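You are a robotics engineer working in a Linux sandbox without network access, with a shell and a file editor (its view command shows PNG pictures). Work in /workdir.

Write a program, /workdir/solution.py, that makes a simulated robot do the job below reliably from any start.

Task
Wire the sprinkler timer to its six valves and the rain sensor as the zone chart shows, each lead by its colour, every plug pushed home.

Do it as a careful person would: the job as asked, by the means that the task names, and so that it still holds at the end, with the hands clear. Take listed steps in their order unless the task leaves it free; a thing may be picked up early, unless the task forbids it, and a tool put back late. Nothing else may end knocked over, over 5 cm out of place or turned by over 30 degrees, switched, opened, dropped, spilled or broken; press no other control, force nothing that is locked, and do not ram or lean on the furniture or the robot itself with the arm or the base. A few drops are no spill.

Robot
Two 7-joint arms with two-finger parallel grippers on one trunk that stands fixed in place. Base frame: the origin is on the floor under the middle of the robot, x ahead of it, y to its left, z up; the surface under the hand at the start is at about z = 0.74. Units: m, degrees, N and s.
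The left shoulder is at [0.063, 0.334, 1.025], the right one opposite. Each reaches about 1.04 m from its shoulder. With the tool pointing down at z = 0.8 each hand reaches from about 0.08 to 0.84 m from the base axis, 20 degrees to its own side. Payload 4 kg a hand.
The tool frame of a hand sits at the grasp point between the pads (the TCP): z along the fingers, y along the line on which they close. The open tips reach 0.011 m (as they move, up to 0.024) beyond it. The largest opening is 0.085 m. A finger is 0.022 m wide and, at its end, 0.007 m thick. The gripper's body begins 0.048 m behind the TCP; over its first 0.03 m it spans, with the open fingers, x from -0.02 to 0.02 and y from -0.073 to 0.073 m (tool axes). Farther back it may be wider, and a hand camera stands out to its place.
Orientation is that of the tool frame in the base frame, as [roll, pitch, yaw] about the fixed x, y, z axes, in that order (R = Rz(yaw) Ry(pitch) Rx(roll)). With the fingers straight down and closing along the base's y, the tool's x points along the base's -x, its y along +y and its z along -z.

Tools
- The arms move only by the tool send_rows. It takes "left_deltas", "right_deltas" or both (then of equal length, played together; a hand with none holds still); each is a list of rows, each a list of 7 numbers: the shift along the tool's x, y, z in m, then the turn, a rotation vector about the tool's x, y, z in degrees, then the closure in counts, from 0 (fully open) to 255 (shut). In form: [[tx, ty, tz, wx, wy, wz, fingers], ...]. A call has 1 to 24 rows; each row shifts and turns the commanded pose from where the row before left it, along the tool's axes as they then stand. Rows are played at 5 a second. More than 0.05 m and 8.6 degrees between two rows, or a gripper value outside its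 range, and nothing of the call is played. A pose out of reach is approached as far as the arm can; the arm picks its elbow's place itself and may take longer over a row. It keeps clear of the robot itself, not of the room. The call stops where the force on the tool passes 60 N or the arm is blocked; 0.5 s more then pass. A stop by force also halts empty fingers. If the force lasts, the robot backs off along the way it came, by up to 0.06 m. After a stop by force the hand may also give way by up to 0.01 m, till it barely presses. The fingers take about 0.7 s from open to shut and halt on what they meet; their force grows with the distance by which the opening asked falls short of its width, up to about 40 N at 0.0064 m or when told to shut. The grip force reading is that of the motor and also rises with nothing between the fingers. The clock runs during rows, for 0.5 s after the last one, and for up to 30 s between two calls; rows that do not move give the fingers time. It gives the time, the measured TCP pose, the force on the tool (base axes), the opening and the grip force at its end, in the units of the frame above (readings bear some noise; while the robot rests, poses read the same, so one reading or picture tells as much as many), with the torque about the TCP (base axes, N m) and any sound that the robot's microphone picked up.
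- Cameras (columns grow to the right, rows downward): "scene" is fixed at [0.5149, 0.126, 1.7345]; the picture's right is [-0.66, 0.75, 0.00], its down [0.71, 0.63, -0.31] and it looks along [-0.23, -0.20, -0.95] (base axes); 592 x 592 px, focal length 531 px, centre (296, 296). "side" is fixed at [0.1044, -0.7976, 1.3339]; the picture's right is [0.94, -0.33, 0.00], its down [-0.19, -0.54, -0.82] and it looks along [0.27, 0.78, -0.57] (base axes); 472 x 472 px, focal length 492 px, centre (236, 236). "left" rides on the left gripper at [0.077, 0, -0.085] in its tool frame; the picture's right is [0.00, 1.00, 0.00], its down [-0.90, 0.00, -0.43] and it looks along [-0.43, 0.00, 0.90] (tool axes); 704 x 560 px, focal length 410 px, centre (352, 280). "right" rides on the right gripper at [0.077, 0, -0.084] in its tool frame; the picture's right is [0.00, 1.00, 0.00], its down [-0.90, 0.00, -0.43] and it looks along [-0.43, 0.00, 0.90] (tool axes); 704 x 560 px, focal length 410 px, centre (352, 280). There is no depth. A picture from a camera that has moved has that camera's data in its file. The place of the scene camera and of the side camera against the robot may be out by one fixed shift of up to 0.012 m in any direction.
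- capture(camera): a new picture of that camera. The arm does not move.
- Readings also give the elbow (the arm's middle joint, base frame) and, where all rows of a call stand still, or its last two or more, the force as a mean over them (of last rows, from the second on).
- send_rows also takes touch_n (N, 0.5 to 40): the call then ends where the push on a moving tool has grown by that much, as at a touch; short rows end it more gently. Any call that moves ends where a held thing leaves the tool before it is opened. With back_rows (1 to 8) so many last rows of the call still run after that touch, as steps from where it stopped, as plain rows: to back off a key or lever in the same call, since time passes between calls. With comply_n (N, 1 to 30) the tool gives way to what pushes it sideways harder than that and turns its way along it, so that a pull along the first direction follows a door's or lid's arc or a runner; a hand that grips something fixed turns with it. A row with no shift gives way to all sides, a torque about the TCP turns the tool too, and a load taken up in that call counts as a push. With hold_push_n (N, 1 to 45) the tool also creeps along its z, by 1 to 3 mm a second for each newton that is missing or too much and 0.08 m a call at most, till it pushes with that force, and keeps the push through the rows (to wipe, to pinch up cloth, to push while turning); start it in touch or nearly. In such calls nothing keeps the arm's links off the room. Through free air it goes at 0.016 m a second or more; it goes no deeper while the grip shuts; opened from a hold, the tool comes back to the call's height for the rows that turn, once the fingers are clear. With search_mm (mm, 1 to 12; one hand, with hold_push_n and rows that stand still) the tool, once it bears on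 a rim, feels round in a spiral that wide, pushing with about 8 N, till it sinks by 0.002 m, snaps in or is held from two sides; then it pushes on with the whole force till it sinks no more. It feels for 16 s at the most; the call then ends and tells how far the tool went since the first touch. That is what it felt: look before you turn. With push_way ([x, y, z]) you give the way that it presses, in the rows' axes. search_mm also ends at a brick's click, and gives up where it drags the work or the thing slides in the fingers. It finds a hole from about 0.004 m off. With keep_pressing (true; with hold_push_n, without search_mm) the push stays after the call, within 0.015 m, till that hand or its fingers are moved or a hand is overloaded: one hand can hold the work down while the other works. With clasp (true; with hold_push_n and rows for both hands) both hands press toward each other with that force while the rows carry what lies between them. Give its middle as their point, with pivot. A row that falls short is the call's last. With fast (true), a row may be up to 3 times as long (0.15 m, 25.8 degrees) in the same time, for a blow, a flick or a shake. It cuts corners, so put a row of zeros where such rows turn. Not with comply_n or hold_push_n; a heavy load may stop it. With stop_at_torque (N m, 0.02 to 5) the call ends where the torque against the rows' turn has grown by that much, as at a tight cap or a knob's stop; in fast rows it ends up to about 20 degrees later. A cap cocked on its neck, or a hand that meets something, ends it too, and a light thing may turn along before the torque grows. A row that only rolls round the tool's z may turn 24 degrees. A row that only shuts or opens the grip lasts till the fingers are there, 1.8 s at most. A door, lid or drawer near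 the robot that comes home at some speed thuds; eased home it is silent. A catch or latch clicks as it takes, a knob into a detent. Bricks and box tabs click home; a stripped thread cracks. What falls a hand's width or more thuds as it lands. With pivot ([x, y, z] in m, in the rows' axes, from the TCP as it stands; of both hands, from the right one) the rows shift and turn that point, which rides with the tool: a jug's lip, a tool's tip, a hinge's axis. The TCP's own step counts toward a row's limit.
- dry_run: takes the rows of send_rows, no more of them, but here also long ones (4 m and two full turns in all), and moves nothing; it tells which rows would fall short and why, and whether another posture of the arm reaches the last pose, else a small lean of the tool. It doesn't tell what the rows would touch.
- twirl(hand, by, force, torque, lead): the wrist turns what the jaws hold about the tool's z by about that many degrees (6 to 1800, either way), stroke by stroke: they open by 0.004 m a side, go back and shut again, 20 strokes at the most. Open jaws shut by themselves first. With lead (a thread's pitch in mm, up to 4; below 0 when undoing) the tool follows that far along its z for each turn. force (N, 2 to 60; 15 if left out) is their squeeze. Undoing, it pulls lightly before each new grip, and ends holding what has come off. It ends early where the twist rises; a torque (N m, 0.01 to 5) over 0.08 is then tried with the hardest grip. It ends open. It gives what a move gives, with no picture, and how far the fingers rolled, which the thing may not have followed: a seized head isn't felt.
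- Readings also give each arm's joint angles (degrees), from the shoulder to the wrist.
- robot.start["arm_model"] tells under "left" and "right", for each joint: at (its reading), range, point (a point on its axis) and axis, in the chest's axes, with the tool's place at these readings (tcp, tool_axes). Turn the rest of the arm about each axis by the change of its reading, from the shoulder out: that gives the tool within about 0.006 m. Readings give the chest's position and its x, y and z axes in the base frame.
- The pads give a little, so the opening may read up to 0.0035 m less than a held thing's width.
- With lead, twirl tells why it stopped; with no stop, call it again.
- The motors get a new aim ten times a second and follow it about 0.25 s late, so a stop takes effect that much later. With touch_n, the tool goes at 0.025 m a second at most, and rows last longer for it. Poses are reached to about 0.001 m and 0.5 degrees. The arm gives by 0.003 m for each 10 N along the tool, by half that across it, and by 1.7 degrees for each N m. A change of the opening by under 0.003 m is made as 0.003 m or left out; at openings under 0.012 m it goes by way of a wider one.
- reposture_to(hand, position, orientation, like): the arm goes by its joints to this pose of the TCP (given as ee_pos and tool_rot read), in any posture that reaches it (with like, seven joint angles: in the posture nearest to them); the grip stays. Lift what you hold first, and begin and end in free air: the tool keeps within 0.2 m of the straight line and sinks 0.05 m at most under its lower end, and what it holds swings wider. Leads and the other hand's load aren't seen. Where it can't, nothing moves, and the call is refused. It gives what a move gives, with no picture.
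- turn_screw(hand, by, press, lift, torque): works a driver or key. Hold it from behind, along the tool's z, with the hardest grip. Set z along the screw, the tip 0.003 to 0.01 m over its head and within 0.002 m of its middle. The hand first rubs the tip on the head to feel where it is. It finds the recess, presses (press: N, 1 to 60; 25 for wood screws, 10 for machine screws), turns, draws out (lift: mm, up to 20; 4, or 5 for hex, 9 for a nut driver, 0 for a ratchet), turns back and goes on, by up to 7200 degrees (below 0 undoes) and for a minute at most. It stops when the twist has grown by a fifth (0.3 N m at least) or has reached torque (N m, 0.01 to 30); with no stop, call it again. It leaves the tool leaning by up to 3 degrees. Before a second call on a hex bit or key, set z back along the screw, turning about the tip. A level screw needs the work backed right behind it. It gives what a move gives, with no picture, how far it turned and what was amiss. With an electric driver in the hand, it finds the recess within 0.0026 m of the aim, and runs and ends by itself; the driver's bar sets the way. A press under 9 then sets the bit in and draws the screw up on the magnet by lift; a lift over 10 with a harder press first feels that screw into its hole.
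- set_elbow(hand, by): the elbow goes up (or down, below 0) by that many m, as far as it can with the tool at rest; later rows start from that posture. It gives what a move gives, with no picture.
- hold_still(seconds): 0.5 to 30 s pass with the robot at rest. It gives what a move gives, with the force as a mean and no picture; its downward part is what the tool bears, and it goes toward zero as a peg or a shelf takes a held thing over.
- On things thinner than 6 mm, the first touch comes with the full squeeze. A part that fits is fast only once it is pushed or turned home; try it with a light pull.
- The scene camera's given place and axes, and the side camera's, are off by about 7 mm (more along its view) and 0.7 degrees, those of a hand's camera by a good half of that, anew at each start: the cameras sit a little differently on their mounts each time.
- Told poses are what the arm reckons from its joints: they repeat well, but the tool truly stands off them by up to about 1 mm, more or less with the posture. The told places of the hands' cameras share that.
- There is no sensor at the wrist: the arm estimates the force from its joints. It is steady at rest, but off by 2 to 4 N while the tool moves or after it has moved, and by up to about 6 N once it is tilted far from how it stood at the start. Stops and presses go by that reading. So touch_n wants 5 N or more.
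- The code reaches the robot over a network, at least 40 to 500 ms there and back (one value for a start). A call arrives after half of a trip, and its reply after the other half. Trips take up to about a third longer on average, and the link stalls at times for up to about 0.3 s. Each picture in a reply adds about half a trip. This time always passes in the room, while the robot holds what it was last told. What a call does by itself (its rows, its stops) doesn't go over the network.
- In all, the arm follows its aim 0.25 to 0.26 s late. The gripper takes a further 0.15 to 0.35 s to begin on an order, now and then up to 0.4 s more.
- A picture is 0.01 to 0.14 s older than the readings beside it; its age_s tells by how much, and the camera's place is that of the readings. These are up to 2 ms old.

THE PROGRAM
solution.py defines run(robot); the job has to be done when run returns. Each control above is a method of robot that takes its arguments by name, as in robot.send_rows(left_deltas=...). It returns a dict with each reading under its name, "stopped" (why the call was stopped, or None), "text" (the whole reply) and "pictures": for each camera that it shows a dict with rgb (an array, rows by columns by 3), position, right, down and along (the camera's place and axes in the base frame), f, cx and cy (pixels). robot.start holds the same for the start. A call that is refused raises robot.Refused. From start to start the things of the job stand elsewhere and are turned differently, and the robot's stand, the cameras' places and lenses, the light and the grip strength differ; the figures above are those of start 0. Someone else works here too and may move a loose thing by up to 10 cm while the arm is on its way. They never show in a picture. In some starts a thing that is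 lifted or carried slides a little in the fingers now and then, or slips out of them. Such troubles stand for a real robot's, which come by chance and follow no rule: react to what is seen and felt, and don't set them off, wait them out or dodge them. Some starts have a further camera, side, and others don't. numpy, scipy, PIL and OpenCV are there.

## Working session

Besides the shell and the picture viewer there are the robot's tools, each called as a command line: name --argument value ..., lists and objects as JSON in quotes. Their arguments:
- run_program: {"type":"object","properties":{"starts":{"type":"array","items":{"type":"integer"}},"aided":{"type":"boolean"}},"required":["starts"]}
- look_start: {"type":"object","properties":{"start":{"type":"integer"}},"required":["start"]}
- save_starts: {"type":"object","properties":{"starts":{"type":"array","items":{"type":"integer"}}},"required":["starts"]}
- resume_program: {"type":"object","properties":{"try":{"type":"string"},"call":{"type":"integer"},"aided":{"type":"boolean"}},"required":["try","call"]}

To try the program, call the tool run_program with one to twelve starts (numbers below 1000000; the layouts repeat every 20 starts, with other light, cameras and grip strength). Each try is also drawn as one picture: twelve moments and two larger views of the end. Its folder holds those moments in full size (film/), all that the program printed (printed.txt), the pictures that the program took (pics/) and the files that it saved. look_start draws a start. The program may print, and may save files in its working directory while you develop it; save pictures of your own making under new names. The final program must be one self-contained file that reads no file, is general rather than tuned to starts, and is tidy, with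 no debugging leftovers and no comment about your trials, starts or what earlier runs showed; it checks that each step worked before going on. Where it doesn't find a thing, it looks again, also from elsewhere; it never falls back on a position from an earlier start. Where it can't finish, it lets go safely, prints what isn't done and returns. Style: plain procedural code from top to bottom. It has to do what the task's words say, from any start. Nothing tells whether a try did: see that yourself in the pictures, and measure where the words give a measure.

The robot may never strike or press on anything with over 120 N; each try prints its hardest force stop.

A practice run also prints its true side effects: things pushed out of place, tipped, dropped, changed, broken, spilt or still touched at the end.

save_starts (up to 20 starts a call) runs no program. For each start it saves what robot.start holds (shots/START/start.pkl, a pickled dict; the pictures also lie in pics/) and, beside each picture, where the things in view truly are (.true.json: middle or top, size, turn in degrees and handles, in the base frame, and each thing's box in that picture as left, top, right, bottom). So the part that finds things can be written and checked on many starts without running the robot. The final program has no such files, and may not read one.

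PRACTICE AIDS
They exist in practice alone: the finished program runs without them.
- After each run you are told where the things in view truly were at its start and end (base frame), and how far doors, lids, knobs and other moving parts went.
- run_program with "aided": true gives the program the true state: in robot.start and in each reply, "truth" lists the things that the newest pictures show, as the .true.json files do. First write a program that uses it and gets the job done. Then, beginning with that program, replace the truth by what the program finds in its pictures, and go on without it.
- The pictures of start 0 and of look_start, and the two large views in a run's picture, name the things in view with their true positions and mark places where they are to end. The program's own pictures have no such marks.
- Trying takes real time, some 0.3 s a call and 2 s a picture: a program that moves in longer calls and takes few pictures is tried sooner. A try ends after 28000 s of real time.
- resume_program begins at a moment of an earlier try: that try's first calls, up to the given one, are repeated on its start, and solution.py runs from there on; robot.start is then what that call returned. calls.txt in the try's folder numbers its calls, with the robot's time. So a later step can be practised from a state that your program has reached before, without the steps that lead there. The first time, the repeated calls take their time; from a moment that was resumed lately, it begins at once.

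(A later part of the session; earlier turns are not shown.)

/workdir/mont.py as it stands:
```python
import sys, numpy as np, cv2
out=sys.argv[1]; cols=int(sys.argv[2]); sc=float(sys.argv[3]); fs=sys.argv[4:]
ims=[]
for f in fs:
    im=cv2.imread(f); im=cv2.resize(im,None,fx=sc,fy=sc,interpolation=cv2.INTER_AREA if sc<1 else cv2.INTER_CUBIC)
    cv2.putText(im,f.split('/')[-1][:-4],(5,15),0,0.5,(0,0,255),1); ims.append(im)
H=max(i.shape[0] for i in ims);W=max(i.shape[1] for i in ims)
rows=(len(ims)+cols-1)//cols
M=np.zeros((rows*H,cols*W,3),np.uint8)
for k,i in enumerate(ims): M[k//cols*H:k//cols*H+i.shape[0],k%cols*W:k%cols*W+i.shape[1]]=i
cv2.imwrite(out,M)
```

```bash
cd /workdir; D=$(ls -d runs/* | tail -1); sed 's/ q \[[^]]*\]//' $D/printed.txt | cut -c1-200; python3 mont.py tmp/a.png 4 0.65 $(ls $D/pics/*.png | grep -v 000_ | tail -8)
```

```text
  72.1 left [0.4204, 0.3006, 1.0008] [179.7, 0.2, 90.1] F [-0.2, 0.1, -0.9] T [0.15, 0.19, -0.14] w 0.0269 0.0 None
      err [0.4 0.6 0.8]
  76.0 right [0.4724, -0.0559, 0.9085] [-179.7, -0.1, 0.0] F [1.1, 0.1, 0.3] T [0.03, 0.3, -0.06] w 0.0131 39.6 None
      err [-0.3 -0.6  0.3]
OFFSET [0.006, 0, 0]
  78.1 right [0.4793, -0.0557, 0.8371] [-179.9, 0.1, 0.0] F [-0.2, -1.4, 0.7] T [0.2, 0.07, 0.02] w 0.0131 39.8 None
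      err [ 0.6 -0.4 -1.1]
   T {'name': 'red plug', 'centre': [0.423, 0.121, 0.758], 'yaw': -102.0, 'tilt': 78, 'foot_top_z': [0.747, 0.769]}
   T {'name': 'red plug', 'centre': [0.478, -0.055, 0.816], 'yaw': 0.0, 'tilt': 1, 'foot_top_z': [0.794, 0.838]}
  80.7 right [0.4787, -0.055, 0.8337] [-179.9, 0.1, 0.1] F [0.4, -1.2, 1.3] T [0.23, 0.17, 0.02] w 0.0129 39.8 stopped in row 6 (right hand): the force on the tool changed by as much as was asked; the
     >> ["stopped in row 6 (right hand): the force on the tool changed by as much as was asked; the commanded pose now lies on the row's line, as far along as the tool got"]
      err [ 0.   0.3 17.5]
   T {'name': 'red plug', 'centre': [0.423, 0.121, 0.758], 'yaw': -102.0, 'tilt': 78, 'foot_top_z': [0.747, 0.769]}
   T {'name': 'red plug', 'centre': [0.478, -0.055, 0.812], 'yaw': 0.0, 'tilt': 1, 'foot_top_z': [0.79, 0.834]}
  81.7 right [0.4788, -0.0549, 0.8337] [-179.9, 0.1, 0.1] F [-0.4, -1.7, 5.0] T [0.22, 0.2, 0.03] w 0.0129 39.7 None
  82.8 right [0.4788, -0.055, 0.8337] [-179.9, 0.2, 0.1] F [-1.3, -2.3, 8.9] T [0.18, 0.26, 0.03] w 0.0129 39.1 None
  83.8 right [0.4788, -0.055, 0.8337] [-179.9, 0.2, 0.1] F [-2.1, -2.9, 12.7] T [0.16, 0.31, 0.03] w 0.0129 39.6 None
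  84.9 right [0.4789, -0.055, 0.8337] [-179.8, 0.2, 0.1] F [-3.1, -3.4, 16.6] T [0.15, 0.35, 0.04] w 0.0129 39.6 None
   T {'name': 'red plug', 'centre': [0.423, 0.121, 0.758], 'yaw': -102.0, 'tilt': 78, 'foot_top_z': [0.747, 0.769]}
   T {'name': 'red plug', 'centre': [0.478, -0.055, 0.812], 'yaw': 0.0, 'tilt': 1, 'foot_top_z': [0.79, 0.834]}
  86.5 right [0.4789, -0.0549, 0.8337] [-179.9, 0.2, 0.1] F [-1.3, -2.3, 9.1] T [0.19, 0.26, 0.04] w 0.0129 40.0 None
  87.5 right [0.4789, -0.0549, 0.8337] [-179.9, 0.1, 0.1] F [0.6, -1.2, 1.3] T [0.24, 0.17, 0.03] w 0.0129 40.0 None
  88.6 right [0.4784, -0.055, 0.8372] [-179.9, 0.1, 0.1] F [0.3, -0.7, 0.4] T [0.22, 0.15, 0.02] w 0.0129 39.5 None
  89.6 right [0.4785, -0.055, 0.8416] [-179.9, 0.1, 0.1] F [0.4, -0.9, -1.2] T [0.31, 0.13, 0.0] w 0.0129 40.4 None
  90.7 right [0.4782, -0.0552, 0.8456] [-179.9, 0.1, 0.1] F [2.1, -1.8, -1.9] T [0.34, 0.36, 0.06] w 0.0129 40.1 None
OFFSET [0, 0.003, 0]
  92.0 right [0.4728, -0.0527, 0.8378] [179.7, -0.3, 0.1] F [1.3, -1.8, 1.8] T [0.33, 0.27, 0.07] w 0.0129 39.3 None
      err [ 0.1 -0.4 -0.4]
   T {'name': 'red plug', 'centre': [0.423, 0.121, 0.758], 'yaw': -98.0, 'tilt': 77, 'foot_top_z': [0.747, 0.769]}
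   T {'name': 'red plug', 'centre': [0.472, -0.053, 0.816], 'yaw': 0.0, 'tilt': 1, 'foot_top_z': [0.794, 0.838]}
  94.5 right [0.4727, -0.0523, 0.8336] [179.7, -0.3, 0.1] F [-0.1, -2.0, 1.6] T [0.27, 0.13, 0.16] w 0.0129 39.9 stopped in row 6 (right hand): the force on the tool changed by as much as was asked; t
     >> ["stopped in row 6 (right hand): the force on the tool changed by as much as was asked; the commanded pose now lies on the row's line, as far along as the tool got"]
      err [ 0.   0.  17.4]
   T {'name': 'red plug', 'centre': [0.423, 0.121, 0.758], 'yaw': -98.0, 'tilt': 77, 'foot_top_z': [0.747, 0.769]}
   T {'name': 'red plug', 'centre': [0.472, -0.052, 0.812], 'yaw': 0.0, 'tilt': 1, 'foot_top_z': [0.79, 0.834]}
  95.5 right [0.4728, -0.0522, 0.8336] [179.8, -0.2, 0.1] F [-1.0, -2.5, 5.2] T [0.25, 0.18, 0.17] w 0.0129 39.7 None
  96.6 right [0.4728, -0.0522, 0.8336] [179.8, -0.2, 0.1] F [-2.0, -3.1, 9.1] T [0.22, 0.22, 0.17] w 0.0129 40.1 None
  97.6 right [0.4729, -0.0522, 0.8336] [179.8, -0.2, 0.1] F [-3.0, -3.8, 12.8] T [0.2, 0.25, 0.16] w 0.0129 39.9 None
  98.6 right [0.4729, -0.0522, 0.8336] [179.8, -0.2, 0.0] F [-4.0, -4.3, 16.8] T [0.17, 0.31, 0.16] w 0.0129 40.1 None
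   T {'name': 'red plug', 'centre': [0.423, 0.121, 0.758], 'yaw': -98.0, 'tilt': 77, 'foot_top_z': [0.747, 0.769]}
   T {'name': 'red plug', 'centre': [0.472, -0.052, 0.812], 'yaw': 0.0, 'tilt': 1, 'foot_top_z': [0.79, 0.834]}
  100.1 right [0.4729, -0.0522, 0.8336] [179.8, -0.2, 0.1] F [-2.1, -3.2, 9.3] T [0.21, 0.22, 0.15] w 0.0129 40.2 None
  101.2 right [0.4728, -0.0522, 0.8336] [179.7, -0.3, 0.1] F [0.2, -2.0, 1.3] T [0.27, 0.13, 0.16] w 0.0129 39.3 None
  102.2 right [0.4732, -0.0525, 0.8376] [-180.0, 0.1, 0.1] F [-0.7, -1.1, 0.6] T [0.19, 0.07, -0.06] w 0.0129 40.0 None
  103.3 right [0.4735, -0.0521, 0.8419] [-179.9, 0.1, 0.1] F [0.5, -0.9, -0.4] T [0.05, 0.25, -0.06] w 0.0129 39.6 None
  104.3 right [0.4727, -0.0523, 0.8457] [-179.9, 0.1, 0.1] F [0.9, -0.1, -0.2] T [-0.01, 0.23, -0.1] w 0.0129 39.2 None
OFFSET [0, 0.0015, 0]
  105.5 right [0.4731, -0.0539, 0.8383] [179.6, -0.2, -0.4] F [-0.8, -0.3, 0.6] T [0.03, -0.15, -0.01] w 0.0129 40.2 None
      err [ 0.4 -0.1  0.1]
   T {'name': 'red plug', 'centre': [0.423, 0.121, 0.758], 'yaw': -97.0, 'tilt': 77, 'foot_top_z': [0.747, 0.769]}
   T {'name': 'red plug', 'centre': [0.472, -0.054, 0.816], 'yaw': 0.0, 'tilt': 1, 'foot_top_z': [0.794, 0.838]}
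  108.1 right [0.4733, -0.0538, 0.8335] [-180.0, 0.2, 0.0] F [0.5, -0.5, 1.4] T [0.06, 0.08, -0.01] w 0.0129 39.4 stopped in row 6 (right hand): the force on the tool changed by as much as was asked; 
     >> ["stopped in row 6 (right hand): the force on the tool changed by as much as was asked; the commanded pose now lies on the row's line, as far along as the tool got"]
      err [ 0.6  0.  17.3]
   T {'name': 'red plug', 'centre': [0.423, 0.121, 0.758], 'yaw': -97.0, 'tilt': 77, 'foot_top_z': [0.747, 0.769]}
   T {'name': 'red plug', 'centre': [0.472, -0.054, 0.812], 'yaw': 0.0, 'tilt': 1, 'foot_top_z': [0.79, 0.833]}
  109.2 right [0.4733, -0.0535, 0.8336] [-179.9, 0.2, 0.0] F [-0.4, -0.9, 4.9] T [0.07, 0.15, -0.01] w 0.0129 39.6 None
  110.2 right [0.4733, -0.0535, 0.8336] [-179.9, 0.2, 0.0] F [-1.4, -1.5, 8.7] T [0.04, 0.17, -0.01] w 0.0129 39.8 None
  111.3 right [0.4733, -0.0535, 0.8336] [-179.9, 0.2, 0.0] F [-2.4, -2.1, 12.7] T [0.02, 0.22, -0.01] w 0.0129 39.8 None
  112.3 right [0.4734, -0.0535, 0.8336] [-179.9, 0.2, 0.0] F [-3.4, -2.7, 16.5] T [-0.01, 0.26, -0.01] w 0.0129 39.6 None
   T {'name': 'red plug', 'centre': [0.423, 0.121, 0.758], 'yaw': -97.0, 'tilt': 77, 'foot_top_z': [0.747, 0.769]}
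   T {'name': 'red plug', 'centre': [0.472, -0.053, 0.812], 'yaw': 0.0, 'tilt': 1, 'foot_top_z': [0.79, 0.833]}
  113.9 right [0.4733, -0.0535, 0.8336] [-179.9, 0.2, 0.0] F [-1.5, -1.5, 8.9] T [0.06, 0.18, -0.01] w 0.0129 39.4 None
  115.0 right [0.4733, -0.0536, 0.8336] [-180.0, 0.1, 0.0] F [0.7, -0.2, 1.1] T [0.09, 0.08, -0.01] w 0.0129 40.3 None
  116.0 right [0.4733, -0.0534, 0.8376] [-179.9, 0.1, 0.0] F [0.3, -0.6, 0.9] T [0.12, 0.1, -0.07] w 0.0129 40.0 None
  117.1 right [0.4731, -0.0537, 0.8417] [-179.9, 0.2, 0.0] F [-0.1, -0.9, 1.3] T [0.15, 0.05, 0.0] w 0.0129 40.1 None
  118.1 right [0.4729, -0.0535, 0.8458] [-179.9, 0.1, 0.0] F [1.6, -1.8, 0.4] T [0.31, 0.3, -0.03] w 0.0129 39.6 None
OFFSET [0, 0, 0]
  119.3 right [0.4723, -0.0556, 0.8375] [-180.0, 0.1, 0.0] F [0.5, -0.7, -0.6] T [0.21, 0.14, 0.13] w 0.0129 40.3 None
      err [-0.4 -0.3 -0.7]
   T {'name': 'red plug', 'centre': [0.423, 0.121, 0.758], 'yaw': -96.0, 'tilt': 77, 'foot_top_z': [0.747, 0.769]}
   T {'name': 'red plug', 'centre': [0.471, -0.056, 0.816], 'yaw': 0.0, 'tilt': 1, 'foot_top_z': [0.794, 0.838]}
  122.1 right [0.472, -0.0557, 0.8293] [179.6, 0.0, 0.0] F [-1.6, -2.3, 0.3] T [0.1, 0.26, 0.07] w 0.0129 39.6 stopped in row 7 (right hand): the force on the tool changed by as much as was asked; the
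     >> ["stopped in row 7 (right hand): the force on the tool changed by as much as was asked; the commanded pose now lies on the row's line, as far along as the tool got"]
      err [-0.7 -0.4 13.1]
   T {'name': 'red plug', 'centre': [0.423, 0.121, 0.758], 'yaw': -95.0, 'tilt': 77, 'foot_top_z': [0.747, 0.77]}
   T {'name': 'red plug', 'centre': [0.471, -0.056, 0.807], 'yaw': 0.0, 'tilt': 1, 'foot_top_z': [0.786, 0.829]}
  123.1 right [0.472, -0.0557, 0.8293] [179.6, 0.0, 0.0] F [-2.6, -2.9, 3.4] T [0.06, 0.3, 0.08] w 0.0129 40.0 None
  124.2 right [0.4721, -0.0557, 0.8292] [179.6, 0.0, 0.0] F [-3.5, -3.5, 7.2] T [0.04, 0.33, 0.07] w 0.0129 39.5 None
  125.2 right [0.4722, -0.056, 0.8282] [179.6, 0.1, 0.0] F [-3.9, -3.7, 9.4] T [-0.03, 0.41, 0.1] w 0.0129 39.9 None
  126.3 right [0.4722, -0.056, 0.8264] [179.6, 0.1, 0.0] F [-4.6, -3.6, 9.1] T [-0.05, 0.28, 0.1] w 0.0129 39.5 None
   T {'name': 'red plug', 'centre': [0.423, 0.121, 0.758], 'yaw': -95.0, 'tilt': 77, 'foot_top_z': [0.747, 0.77]}
   T {'name': 'red plug', 'centre': [0.471, -0.056, 0.805], 'yaw': 0.0, 'tilt': 1, 'foot_top_z': [0.783, 0.827]}
  127.9 right [0.4722, -0.056, 0.8264] [179.5, 0.0, 0.0] F [-2.8, -2.3, 1.4] T [0.0, 0.19, 0.11] w 0.0129 40.4 None
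  128.9 right [0.4721, -0.056, 0.8265] [179.5, 0.0, 0.0] F [-1.3, -1.3, -8.2] T [0.06, 0.12, 0.1] w 0.0129 40.1 None
  130.7 right [0.4721, -0.056, 0.8333] [179.7, -0.2, 0.0] F [-0.9, -1.5, 1.8] T [0.28, 0.16, 0.1] w 0.0129 40.0 None
  132.6 right [0.473, -0.0552, 0.8375] [179.7, -0.2, 0.0] F [1.1, -1.1, 1.4] T [0.19, 0.22, -0.01] w 0.0129 39.8 None
  133.7 right [0.4724, -0.0551, 0.8423] [179.7, -0.2, 0.0] F [-0.6, -0.5, 0.5] T [0.04, 0.02, 0.02] w 0.0129 39.6 None
```

View /workdir/tmp/a.png

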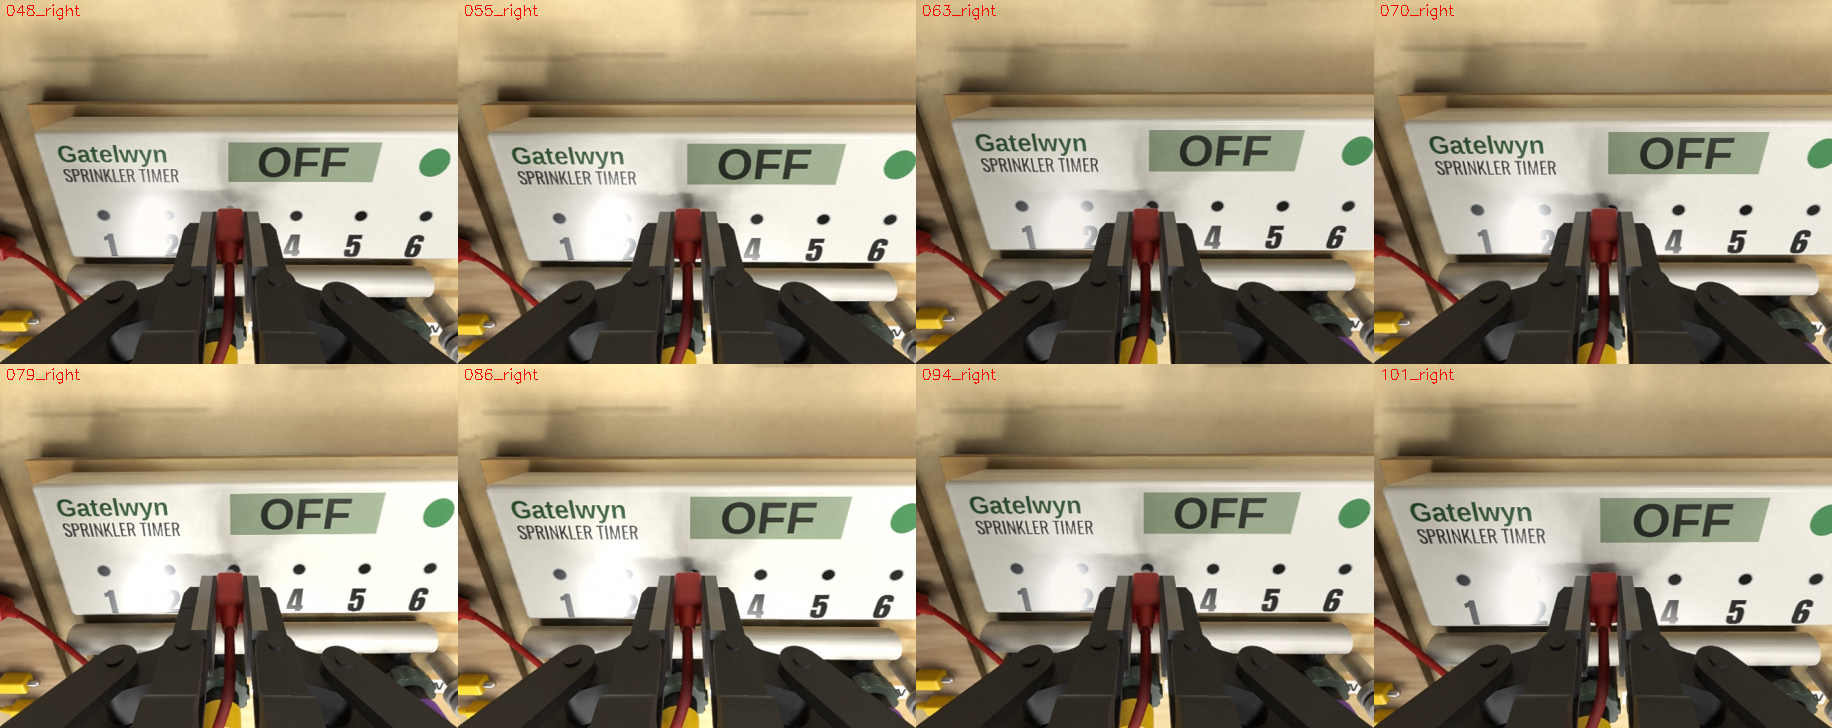

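```bash
cd /workdir && ls && cat lib0.py && cat kin2.py && cat geo.py && cat mont.py && ls runs shots/0 shots/0/pics
```

```text
am0.py
e1.py
e2.py
e3.py
e4.py
e5.py
geo.py
k1.py
k2.py
kin.py
kin2.py
lib0.py
mont.py
pics
runs
shots
solution.py
start0
tmp
import time, pickle
import numpy as np, cv2
from scipy.spatial.transform import Rotation as Rot, Slerp
np.set_printoptions(precision=4,suppress=True)
def rot_of(rpy): return Rot.from_euler('xyz', rpy, degrees=True).as_matrix()
def pose(r, h): return np.array(r[h+'_ee_pos'], float), rot_of(r[h+'_tool_rot'])
def unit(v): v=np.asarray(v,float); return v/np.linalg.norm(v)
def frame(z, x):
    z=unit(z); x=unit(np.asarray(x,float)-np.dot(x,z)*z); return np.column_stack([x,np.cross(z,x),z])
def rows_to(p0,R0,p1,R1,g,step=0.04,ang=8.0):
    rv=Rot.from_matrix(R0.T@R1).as_rotvec()
    n=max(1,int(np.ceil(max(np.linalg.norm(p1-p0)/step,np.degrees(np.linalg.norm(rv))/ang))))
    out=[];R=R0
    for i in range(n):
        out.append([*(R.T@(p1-p0)/n),*np.degrees(rv/n),g]); R=R@Rot.from_rotvec(rv/n).as_matrix()
    return [[float(v) for v in r] for r in out]
S={}
def show(r,h):
    print(' ',r['time_s'],h,r[h+'_ee_pos'],r[h+'_tool_rot'],'F',r[h+'_contact_force'],'T',r[h+'_wrist_torque'],'w',r[h+'_width'],r[h+'_gripper_force'],'q',r[h+'_joint angles'],r['stopped'])
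    ex=[l for l in r['text'].split('\n') if not l.startswith(('left_','right_','chest','time_s')) and 'joints allow' not in l]
    if ex: print('     >>',ex)
def go(robot,h,p,R=None,g=None,step=0.04,ang=8.0,wait=0,**kw):
    p0,R0=pose(S['r'],h)
    if R is None: R=R0
    if p is None: p=p0
    if g is None: g=S.get('g'+h,0)
    S['g'+h]=g
    rows=rows_to(p0,R0,np.array(p,float),R,g,step,ang)+[[0,0,0,0,0,0,g]]*wait
    for i in range(0,len(rows),24):
        S['r']=robot.send_rows(**{h+'_deltas':rows[i:i+24]},**kw)
    show(S['r'],h)
    print('      err',(pose(S['r'],h)[0]-p)*1000)
    return S['r']
def grip(robot,h,g,n=1):
    S['g'+h]=g
    S['r']=robot.send_rows(**{h+'_deltas':[[0,0,0,0,0,0,g]]*n}); show(S['r'],h)
def plug_pose(c,a,u,al):
    al=np.radians(al); a=unit(a); u=unit(u)
    z=np.cos(al)*a-np.sin(al)*u; x=np.sin(al)*a+np.cos(al)*u
    corner=np.array(c)+(0.010-0.022*np.sin(al))*a-0.005*u
    return corner-0.0235*z+0.011*x, frame(z,x)
def look(cam,target,xhint):
    "tool pose whose camera is at cam and looks at target"
    A=frame(np.array(target)-np.array(cam),xhint)
    R=A@Rot.from_euler('y',25.5,degrees=True).as_matrix()
    return np.array(cam)-R@[0.077,0,-0.085],R
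def truth(r,name):
    for t in r.get('truth',[]):
        if name in t['name']: print('   T',{k:v for k,v in t.items() if k not in('box','size')})
def go2(robot,tg,step=0.04,ang=8.0,wait=0,**kw):
    rows={}
    n=1
    for h,(p,R) in tg.items():
        p0,R0=pose(S['r'],h); n=max(n,len(rows_to(p0,R0,np.array(p,float),R,0,step,ang)))
    for h,(p1,R1) in tg.items():
        p0,R0=pose(S['r'],h); rv=Rot.from_matrix(R0.T@R1).as_rotvec(); R=R0; out=[]; g=S.get('g'+h,0)
        for i in range(n):
            out.append([float(v) for v in [*(R.T@(np.array(p1)-p0)/n),*np.degrees(rv/n),g]]); R=R@Rot.from_rotvec(rv/n).as_matrix()
        rows[h]=out+[[0,0,0,0,0,0,g]]*wait
    for i in range(0,n+wait,24):
        S['r']=robot.send_rows(**{h+'_deltas':rows[h][i:i+24] for h in rows},**kw)
    for h in tg: show(S['r'],h); print('      err',(pose(S['r'],h)[0]-tg[h][0])*1000)
def poseA(c,a,n):
    a=unit(a);n=unit(n); return np.array(c)+0.014*a+0.0185*n, frame(-n,a)
def poseB(c,a,n):
    a=unit(a);n=unit(n); return np.array(c)-0.0225*a, frame(a,n)
def tplug(r,name):
    return [t for t in r.get('truth',[]) if t['name']==name+' plug']
def rodr(a,t):
    K=np.array([[0,-a[2],a[1]],[a[2],0,-a[0]],[-a[1],a[0],0]]); return np.eye(3)+np.sin(t)*K+(1-np.cos(t))*K@K
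def model(start,h):
    m=start['arm_model'][h]; c=np.array(start['chest position'])
    ax=np.array(m['axis']); ax/=np.linalg.norm(ax,axis=1)[:,None]
    return dict(sg=1 if h=='left' else -1,at=np.radians(m['at']),lo=np.radians(np.array(m['range'])[:,0]),hi=np.radians(np.array(m['range'])[:,1]),pt=np.array(m['point'])+c,ax=ax,tcp=np.array(m['tcp'])+c,R=Rot.from_matrix(np.array(m['tool_axes']).T).as_matrix())
def fk(m,q):
    R=np.eye(3);t=np.zeros(3);P=[];A=[]
    for i in range(7):
        p=R@m['pt'][i]+t;a=R@m['ax'][i];P.append(p);A.append(a)
        Q=rodr(a,q[i]-m['at'][i]);R=Q@R;t=Q@(t-p)+p
    return R@m['tcp']+t,R@m['R'],np.array(P),np.array(A)
def posture(m,p,R,q3=0.0):
    w=p-0.31*R[:,2]-m['pt'][1]
    q=np.array([-m['sg']*np.arctan2(w[1],w[0]),0.6,np.radians(q3),1.7,0,0.9,0])
    _,R0,P,A=fk(m,q)
    free=np.array([1,1,0,1,1,1,1.])
    for stage in range(2):
      for k in range(60):
        pp,RR,P,A=fk(m,q)
        e=np.r_[p-0.31*R[:,2]-(pp-0.31*RR[:,2]),0.3*Rot.from_matrix(R@RR.T).as_rotvec()]
        J=np.vstack([np.cross(A,pp-0.31*RR[:,2]-P).T,0.3*A.T])*free
        if np.linalg.norm(e)<1e-4: break
        dq=J.T@np.linalg.solve(J@J.T+1e-5*np.eye(6),e); q=q+dq*min(1,0.3/np.abs(dq).max())
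    if q[5]<0: q[4]+=np.pi;q[5]*=-1;q[6]+=np.pi
    q=(q+np.pi)%(2*np.pi)-np.pi
    return np.degrees(q)
def swing(robot,h,p,R,q3=0):
    q=posture(model(S['start'],h),np.array(p),R,q3); print('  like',q.round())
    S['r']=robot.reposture_to(hand=h,position=[float(v) for v in p],orientation=Rot.from_matrix(R).as_euler('xyz',degrees=True).tolist(),like=q.tolist())
    show(S['r'],h); print('      err',(pose(S['r'],h)[0]-p)*1000)
import json, numpy as np, cv2
def load(f):
    c=json.load(open(f[:-4]+'.json')); c={k:(np.array(v) if isinstance(v,list) else v) for k,v in c.items()}
    c['rgb']=cv2.imread(f)[:,:,::-1].copy(); return c
def ray(c,u,v):
    d=c['along']+c['right']*(u-c['cx'])/c['f']+c['down']*(v-c['cy'])/c['f']; return d/np.linalg.norm(d)
def proj(c,P):
    d=np.asarray(P)-c['position']; z=d@c['along']
    return np.stack([c['cx']+c['f']*(d@c['right'])/z,c['cy']+c['f']*(d@c['down'])/z],-1)
def tri(obs):
    A=np.zeros((3,3));b=np.zeros(3)
    for c,u,v in obs:
        d=ray(c,u,v);M=np.eye(3)-np.outer(d,d);A+=M;b+=M@c['position']
    P=np.linalg.solve(A,b); return P,[np.round(proj(c,P)-[u,v],1) for c,u,v in obs]
def onz(c,u,v,z):
    d=ray(c,u,v); return c['position']+d*(z-c['position'][2])/d[2]
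import sys, numpy as np, cv2
out=sys.argv[1]; cols=int(sys.argv[2]); sc=float(sys.argv[3]); fs=sys.argv[4:]
ims=[]
for f in fs:
    im=cv2.imread(f); im=cv2.resize(im,None,fx=sc,fy=sc,interpolation=cv2.INTER_AREA if sc<1 else cv2.INTER_CUBIC)
    cv2.putText(im,f.split('/')[-1][:-4],(5,15),0,0.5,(0,0,255),1); ims.append(im)
H=max(i.shape[0] for i in ims);W=max(i.shape[1] for i in ims)
rows=(len(ims)+cols-1)//cols
M=np.zeros((rows*H,cols*W,3),np.uint8)
for k,i in enumerate(ims): M[k//cols*H:k//cols*H+i.shape[0],k%cols*W:k%cols*W+i.shape[1]]=i
cv2.imwrite(out,M)
runs:
002_start0
003_start0
004_start0
005_start0
006_start0
007_start0

shots/0:
pics
start.pkl

shots/0/pics:
000_left.json
000_left.png
000_left.true.json
000_right.json
000_right.png
000_right.true.json
000_scene.json
000_scene.png
000_scene.true.json
000_side.json
000_side.png
000_side.true.json
```

View /workdir/start0/pics/000_scene.png

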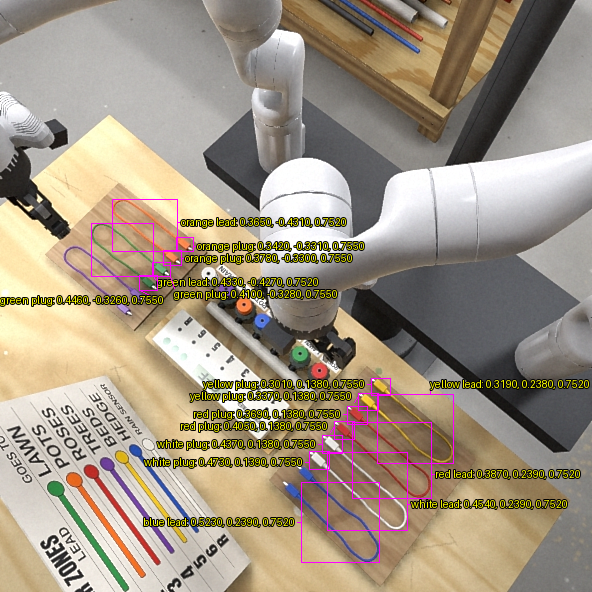

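View /workdir/start0/pics/000_left.png

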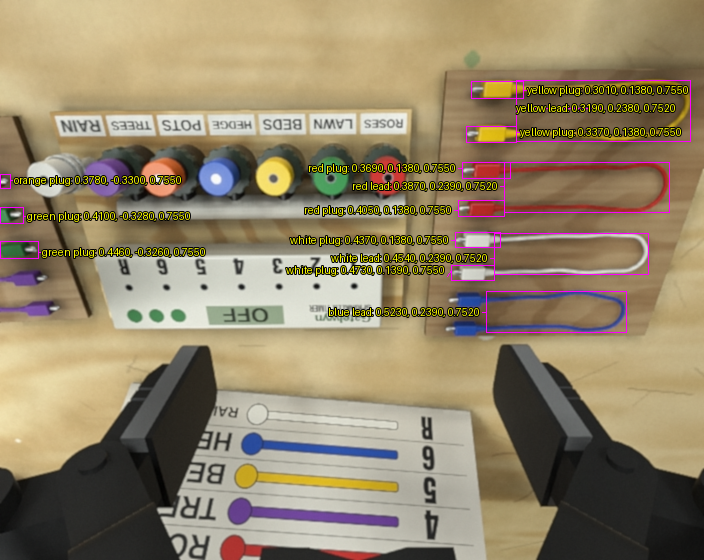

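```bash
cd /workdir && cat e5.py && cat runs/007_start0/calls.txt | cut -c1-200 | head -60 && cat runs/007_start0/printed.txt | cut -c1-220 | head -40
```

```text
def run(robot):
    S['r']=S['start']=robot.start
    S['start']=dict(robot.start,arm_model=AM)
    S['gleft']=175;S['gright']=255
    Z=np.array([0,0,1.])
    go(robot,'left',[0.42,0.3,1.0])
    s=np.array([0.4727,-0.0553,0.7857])
    X=[1,0,0]
    go(robot,'right',*poseB(s+0.10*Z,-Z,X),step=0.02)
    for off in ([0.006,0,0],[0,0.003,0],[0,0.0015,0],[0,0,0]):
        print('OFFSET',off)
        go(robot,'right',*poseB(s+off+0.030*Z,-Z,X),step=0.015,wait=1); r=robot.capture(camera='right'); truth(r,'red plug')
        r=go(robot,'right',*poseB(s+off+0.008*Z,-Z,X),step=0.002,touch_n=6); truth(r,'red plug')
        for k in range(4):
            r=robot.send_rows(right_deltas=[[0,0,0.002,0,0,0,255]]); S['r']=r; show(r,'right')
        r=robot.capture(camera='right'); truth(r,'red plug')
        for k in range(5):
            r=robot.send_rows(right_deltas=[[0,0,-0.004,0,0,0,255]]); S['r']=r; show(r,'right')
1 4.5 s reposture_to
2 18.9 s reposture_to
3 21.1 s send_rows
4 22.7 s send_rows
5 24.3 s send_rows
6 28.3 s send_rows
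7 28.7 s capture
8 36.8 s reposture_to
9 37.1 s capture
10 39.7 s send_rows
11 40.1 s capture
12 42.1 s send_rows
13 42.7 s capture
14 43.2 s capture
15 43.7 s capture
16 45.5 s send_rows
17 46.9 s send_rows
18 47.3 s capture
19 48.8 s send_rows
20 49.2 s capture
21 49.7 s capture
22 51.9 s send_rows
23 55.3 s send_rows
24 55.6 s capture
25 57.8 s send_rows
26 60.8 s send_rows
27 61.2 s capture
28 64.1 s send_rows
29 64.4 s capture
30 64.9 s capture
31 69.6 s reposture_to
32 69.9 s capture
33 72.1 s send_rows
34 76.0 s send_rows
35 78.1 s send_rows
36 78.5 s capture
37 80.7 s send_rows
38 81.7 s send_rows
39 82.8 s send_rows
40 83.8 s send_rows
41 84.9 s send_rows
42 85.3 s capture
43 86.5 s send_rows
44 87.5 s send_rows
45 88.6 s send_rows
46 89.6 s send_rows
47 90.7 s send_rows
48 92.0 s send_rows
49 92.3 s capture
50 94.5 s send_rows
51 95.5 s send_rows
52 96.6 s send_rows
53 97.6 s send_rows
54 98.6 s send_rows
55 99.0 s capture
56 100.1 s send_rows
57 101.2 s send_rows
58 102.2 s send_rows
59 103.3 s send_rows
60 104.3 s send_rows
  72.1 left [0.4204, 0.3006, 1.0008] [179.7, 0.2, 90.1] F [-0.2, 0.1, -0.9] T [0.15, 0.19, -0.14] w 0.0269 0.0 q [8.9, 9.9, 5.4, 104.3, -1.2, 65.6, -93.2] None
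      err [0.4 0.6 0.8]
  76.0 right [0.4724, -0.0559, 0.9085] [-179.7, -0.1, 0.0] F [1.1, 0.1, 0.3] T [0.03, 0.3, -0.06] w 0.0131 39.6 q [61.2, 37.8, 46.3, 90.0, -29.6, 64.8, -8.2] None
      err [-0.3 -0.6  0.3]
OFFSET [0.006, 0, 0]
  78.1 right [0.4793, -0.0557, 0.8371] [-179.9, 0.1, 0.0] F [-0.2, -1.4, 0.7] T [0.2, 0.07, 0.02] w 0.0131 39.8 q [58.7, 44.3, 43.0, 93.2, -34.9, 56.7, -3.9] None
      err [ 0.6 -0.4 -1.1]
   T {'name': 'red plug', 'centre': [0.423, 0.121, 0.758], 'yaw': -102.0, 'tilt': 78, 'foot_top_z': [0.747, 0.769]}
   T {'name': 'red plug', 'centre': [0.478, -0.055, 0.816], 'yaw': 0.0, 'tilt': 1, 'foot_top_z': [0.794, 0.838]}
  80.7 right [0.4787, -0.055, 0.8337] [-179.9, 0.1, 0.1] F [0.4, -1.2, 1.3] T [0.23, 0.17, 0.02] w 0.0129 39.8 q [58.6, 44.6, 42.6, 93.5, -35.1, 56.2, -3.9] stopped in row 6 (right hand): the force on the tool changed by
     >> ["stopped in row 6 (right hand): the force on the tool changed by as much as was asked; the commanded pose now lies on the row's line, as far along as the tool got"]
      err [ 0.   0.3 17.5]
   T {'name': 'red plug', 'centre': [0.423, 0.121, 0.758], 'yaw': -102.0, 'tilt': 78, 'foot_top_z': [0.747, 0.769]}
   T {'name': 'red plug', 'centre': [0.478, -0.055, 0.812], 'yaw': 0.0, 'tilt': 1, 'foot_top_z': [0.79, 0.834]}
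  81.7 right [0.4788, -0.0549, 0.8337] [-179.9, 0.1, 0.1] F [-0.4, -1.7, 5.0] T [0.22, 0.2, 0.03] w 0.0129 39.7 q [58.5, 44.6, 42.6, 93.4, -35.1, 56.2, -3.9] None
  82.8 right [0.4788, -0.055, 0.8337] [-179.9, 0.2, 0.1] F [-1.3, -2.3, 8.9] T [0.18, 0.26, 0.03] w 0.0129 39.1 q [58.5, 44.6, 42.6, 93.4, -35.1, 56.2, -3.9] None
  83.8 right [0.4788, -0.055, 0.8337] [-179.9, 0.2, 0.1] F [-2.1, -2.9, 12.7] T [0.16, 0.31, 0.03] w 0.0129 39.6 q [58.4, 44.6, 42.5, 93.4, -35.1, 56.2, -3.9] None
  84.9 right [0.4789, -0.055, 0.8337] [-179.8, 0.2, 0.1] F [-3.1, -3.4, 16.6] T [0.15, 0.35, 0.04] w 0.0129 39.6 q [58.4, 44.6, 42.5, 93.3, -35.1, 56.3, -3.9] None
   T {'name': 'red plug', 'centre': [0.423, 0.121, 0.758], 'yaw': -102.0, 'tilt': 78, 'foot_top_z': [0.747, 0.769]}
   T {'name': 'red plug', 'centre': [0.478, -0.055, 0.812], 'yaw': 0.0, 'tilt': 1, 'foot_top_z': [0.79, 0.834]}
  86.5 right [0.4789, -0.0549, 0.8337] [-179.9, 0.2, 0.1] F [-1.3, -2.3, 9.1] T [0.19, 0.26, 0.04] w 0.0129 40.0 q [58.4, 44.6, 42.5, 93.4, -35.0, 56.2, -4.0] None
  87.5 right [0.4789, -0.0549, 0.8337] [-179.9, 0.1, 0.1] F [0.6, -1.2, 1.3] T [0.24, 0.17, 0.03] w 0.0129 40.0 q [58.5, 44.5, 42.4, 93.4, -34.9, 56.1, -4.0] None
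  88.6 right [0.4784, -0.055, 0.8372] [-179.9, 0.1, 0.1] F [0.3, -0.7, 0.4] T [0.22, 0.15, 0.02] w 0.0129 39.5 q [58.6, 44.1, 42.6, 93.3, -34.6, 56.5, -4.2] None
  89.6 right [0.4785, -0.055, 0.8416] [-179.9, 0.1, 0.1] F [0.4, -0.9, -1.2] T [0.31, 0.13, 0.0] w 0.0129 40.4 q [58.7, 43.8, 42.8, 93.1, -34.3, 57.0, -4.5] None
  90.7 right [0.4782, -0.0552, 0.8456] [-179.9, 0.1, 0.1] F [2.1, -1.8, -1.9] T [0.34, 0.36, 0.06] w 0.0129 40.1 q [58.8, 43.4, 43.0, 92.9, -33.9, 57.5, -4.7] None
OFFSET [0, 0.003, 0]
  92.0 right [0.4728, -0.0527, 0.8378] [179.7, -0.3, 0.1] F [1.3, -1.8, 1.8] T [0.33, 0.27, 0.07] w 0.0129 39.3 q [59.8, 43.7, 42.8, 94.2, -34.1, 55.8, -5.1] None
      err [ 0.1 -0.4 -0.4]
   T {'name': 'red plug', 'centre': [0.423, 0.121, 0.758], 'yaw': -98.0, 'tilt': 77, 'foot_top_z': [0.747, 0.769]}
   T {'name': 'red plug', 'centre': [0.472, -0.053, 0.816], 'yaw': 0.0, 'tilt': 1, 'foot_top_z': [0.794, 0.838]}
  94.5 right [0.4727, -0.0523, 0.8336] [179.7, -0.3, 0.1] F [-0.1, -2.0, 1.6] T [0.27, 0.13, 0.16] w 0.0129 39.9 q [59.6, 44.1, 42.4, 94.3, -34.3, 55.3, -5.1] stopped in row 6 (right hand): the force on the tool changed 
     >> ["stopped in row 6 (right hand): the force on the tool changed by as much as was asked; the commanded pose now lies on the row's line, as far along as the tool got"]
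      err [ 0.   0.  17.4]
   T {'name': 'red plug', 'centre': [0.423, 0.121, 0.758], 'yaw': -98.0, 'tilt': 77, 'foot_top_z': [0.747, 0.769]}
   T {'name': 'red plug', 'centre': [0.472, -0.052, 0.812], 'yaw': 0.0, 'tilt': 1, 'foot_top_z': [0.79, 0.834]}
  95.5 right [0.4728, -0.0522, 0.8336] [179.8, -0.2, 0.1] F [-1.0, -2.5, 5.2] T [0.25, 0.18, 0.17] w 0.0129 39.7 q [59.5, 44.1, 42.3, 94.3, -34.3, 55.3, -5.1] None
  96.6 right [0.4728, -0.0522, 0.8336] [179.8, -0.2, 0.1] F [-2.0, -3.1, 9.1] T [0.22, 0.22, 0.17] w 0.0129 40.1 q [59.5, 44.1, 42.3, 94.3, -34.3, 55.3, -5.1] None
  97.6 right [0.4729, -0.0522, 0.8336] [179.8, -0.2, 0.1] F [-3.0, -3.8, 12.8] T [0.2, 0.25, 0.16] w 0.0129 39.9 q [59.4, 44.1, 42.3, 94.2, -34.3, 55.3, -5.1] None
  98.6 right [0.4729, -0.0522, 0.8336] [179.8, -0.2, 0.0] F [-4.0, -4.3, 16.8] T [0.17, 0.31, 0.16] w 0.0129 40.1 q [59.4, 44.1, 42.2, 94.2, -34.3, 55.4, -5.1] None
   T {'name': 'red plug', 'centre': [0.423, 0.121, 0.758], 'yaw': -98.0, 'tilt': 77, 'foot_top_z': [0.747, 0.769]}
```

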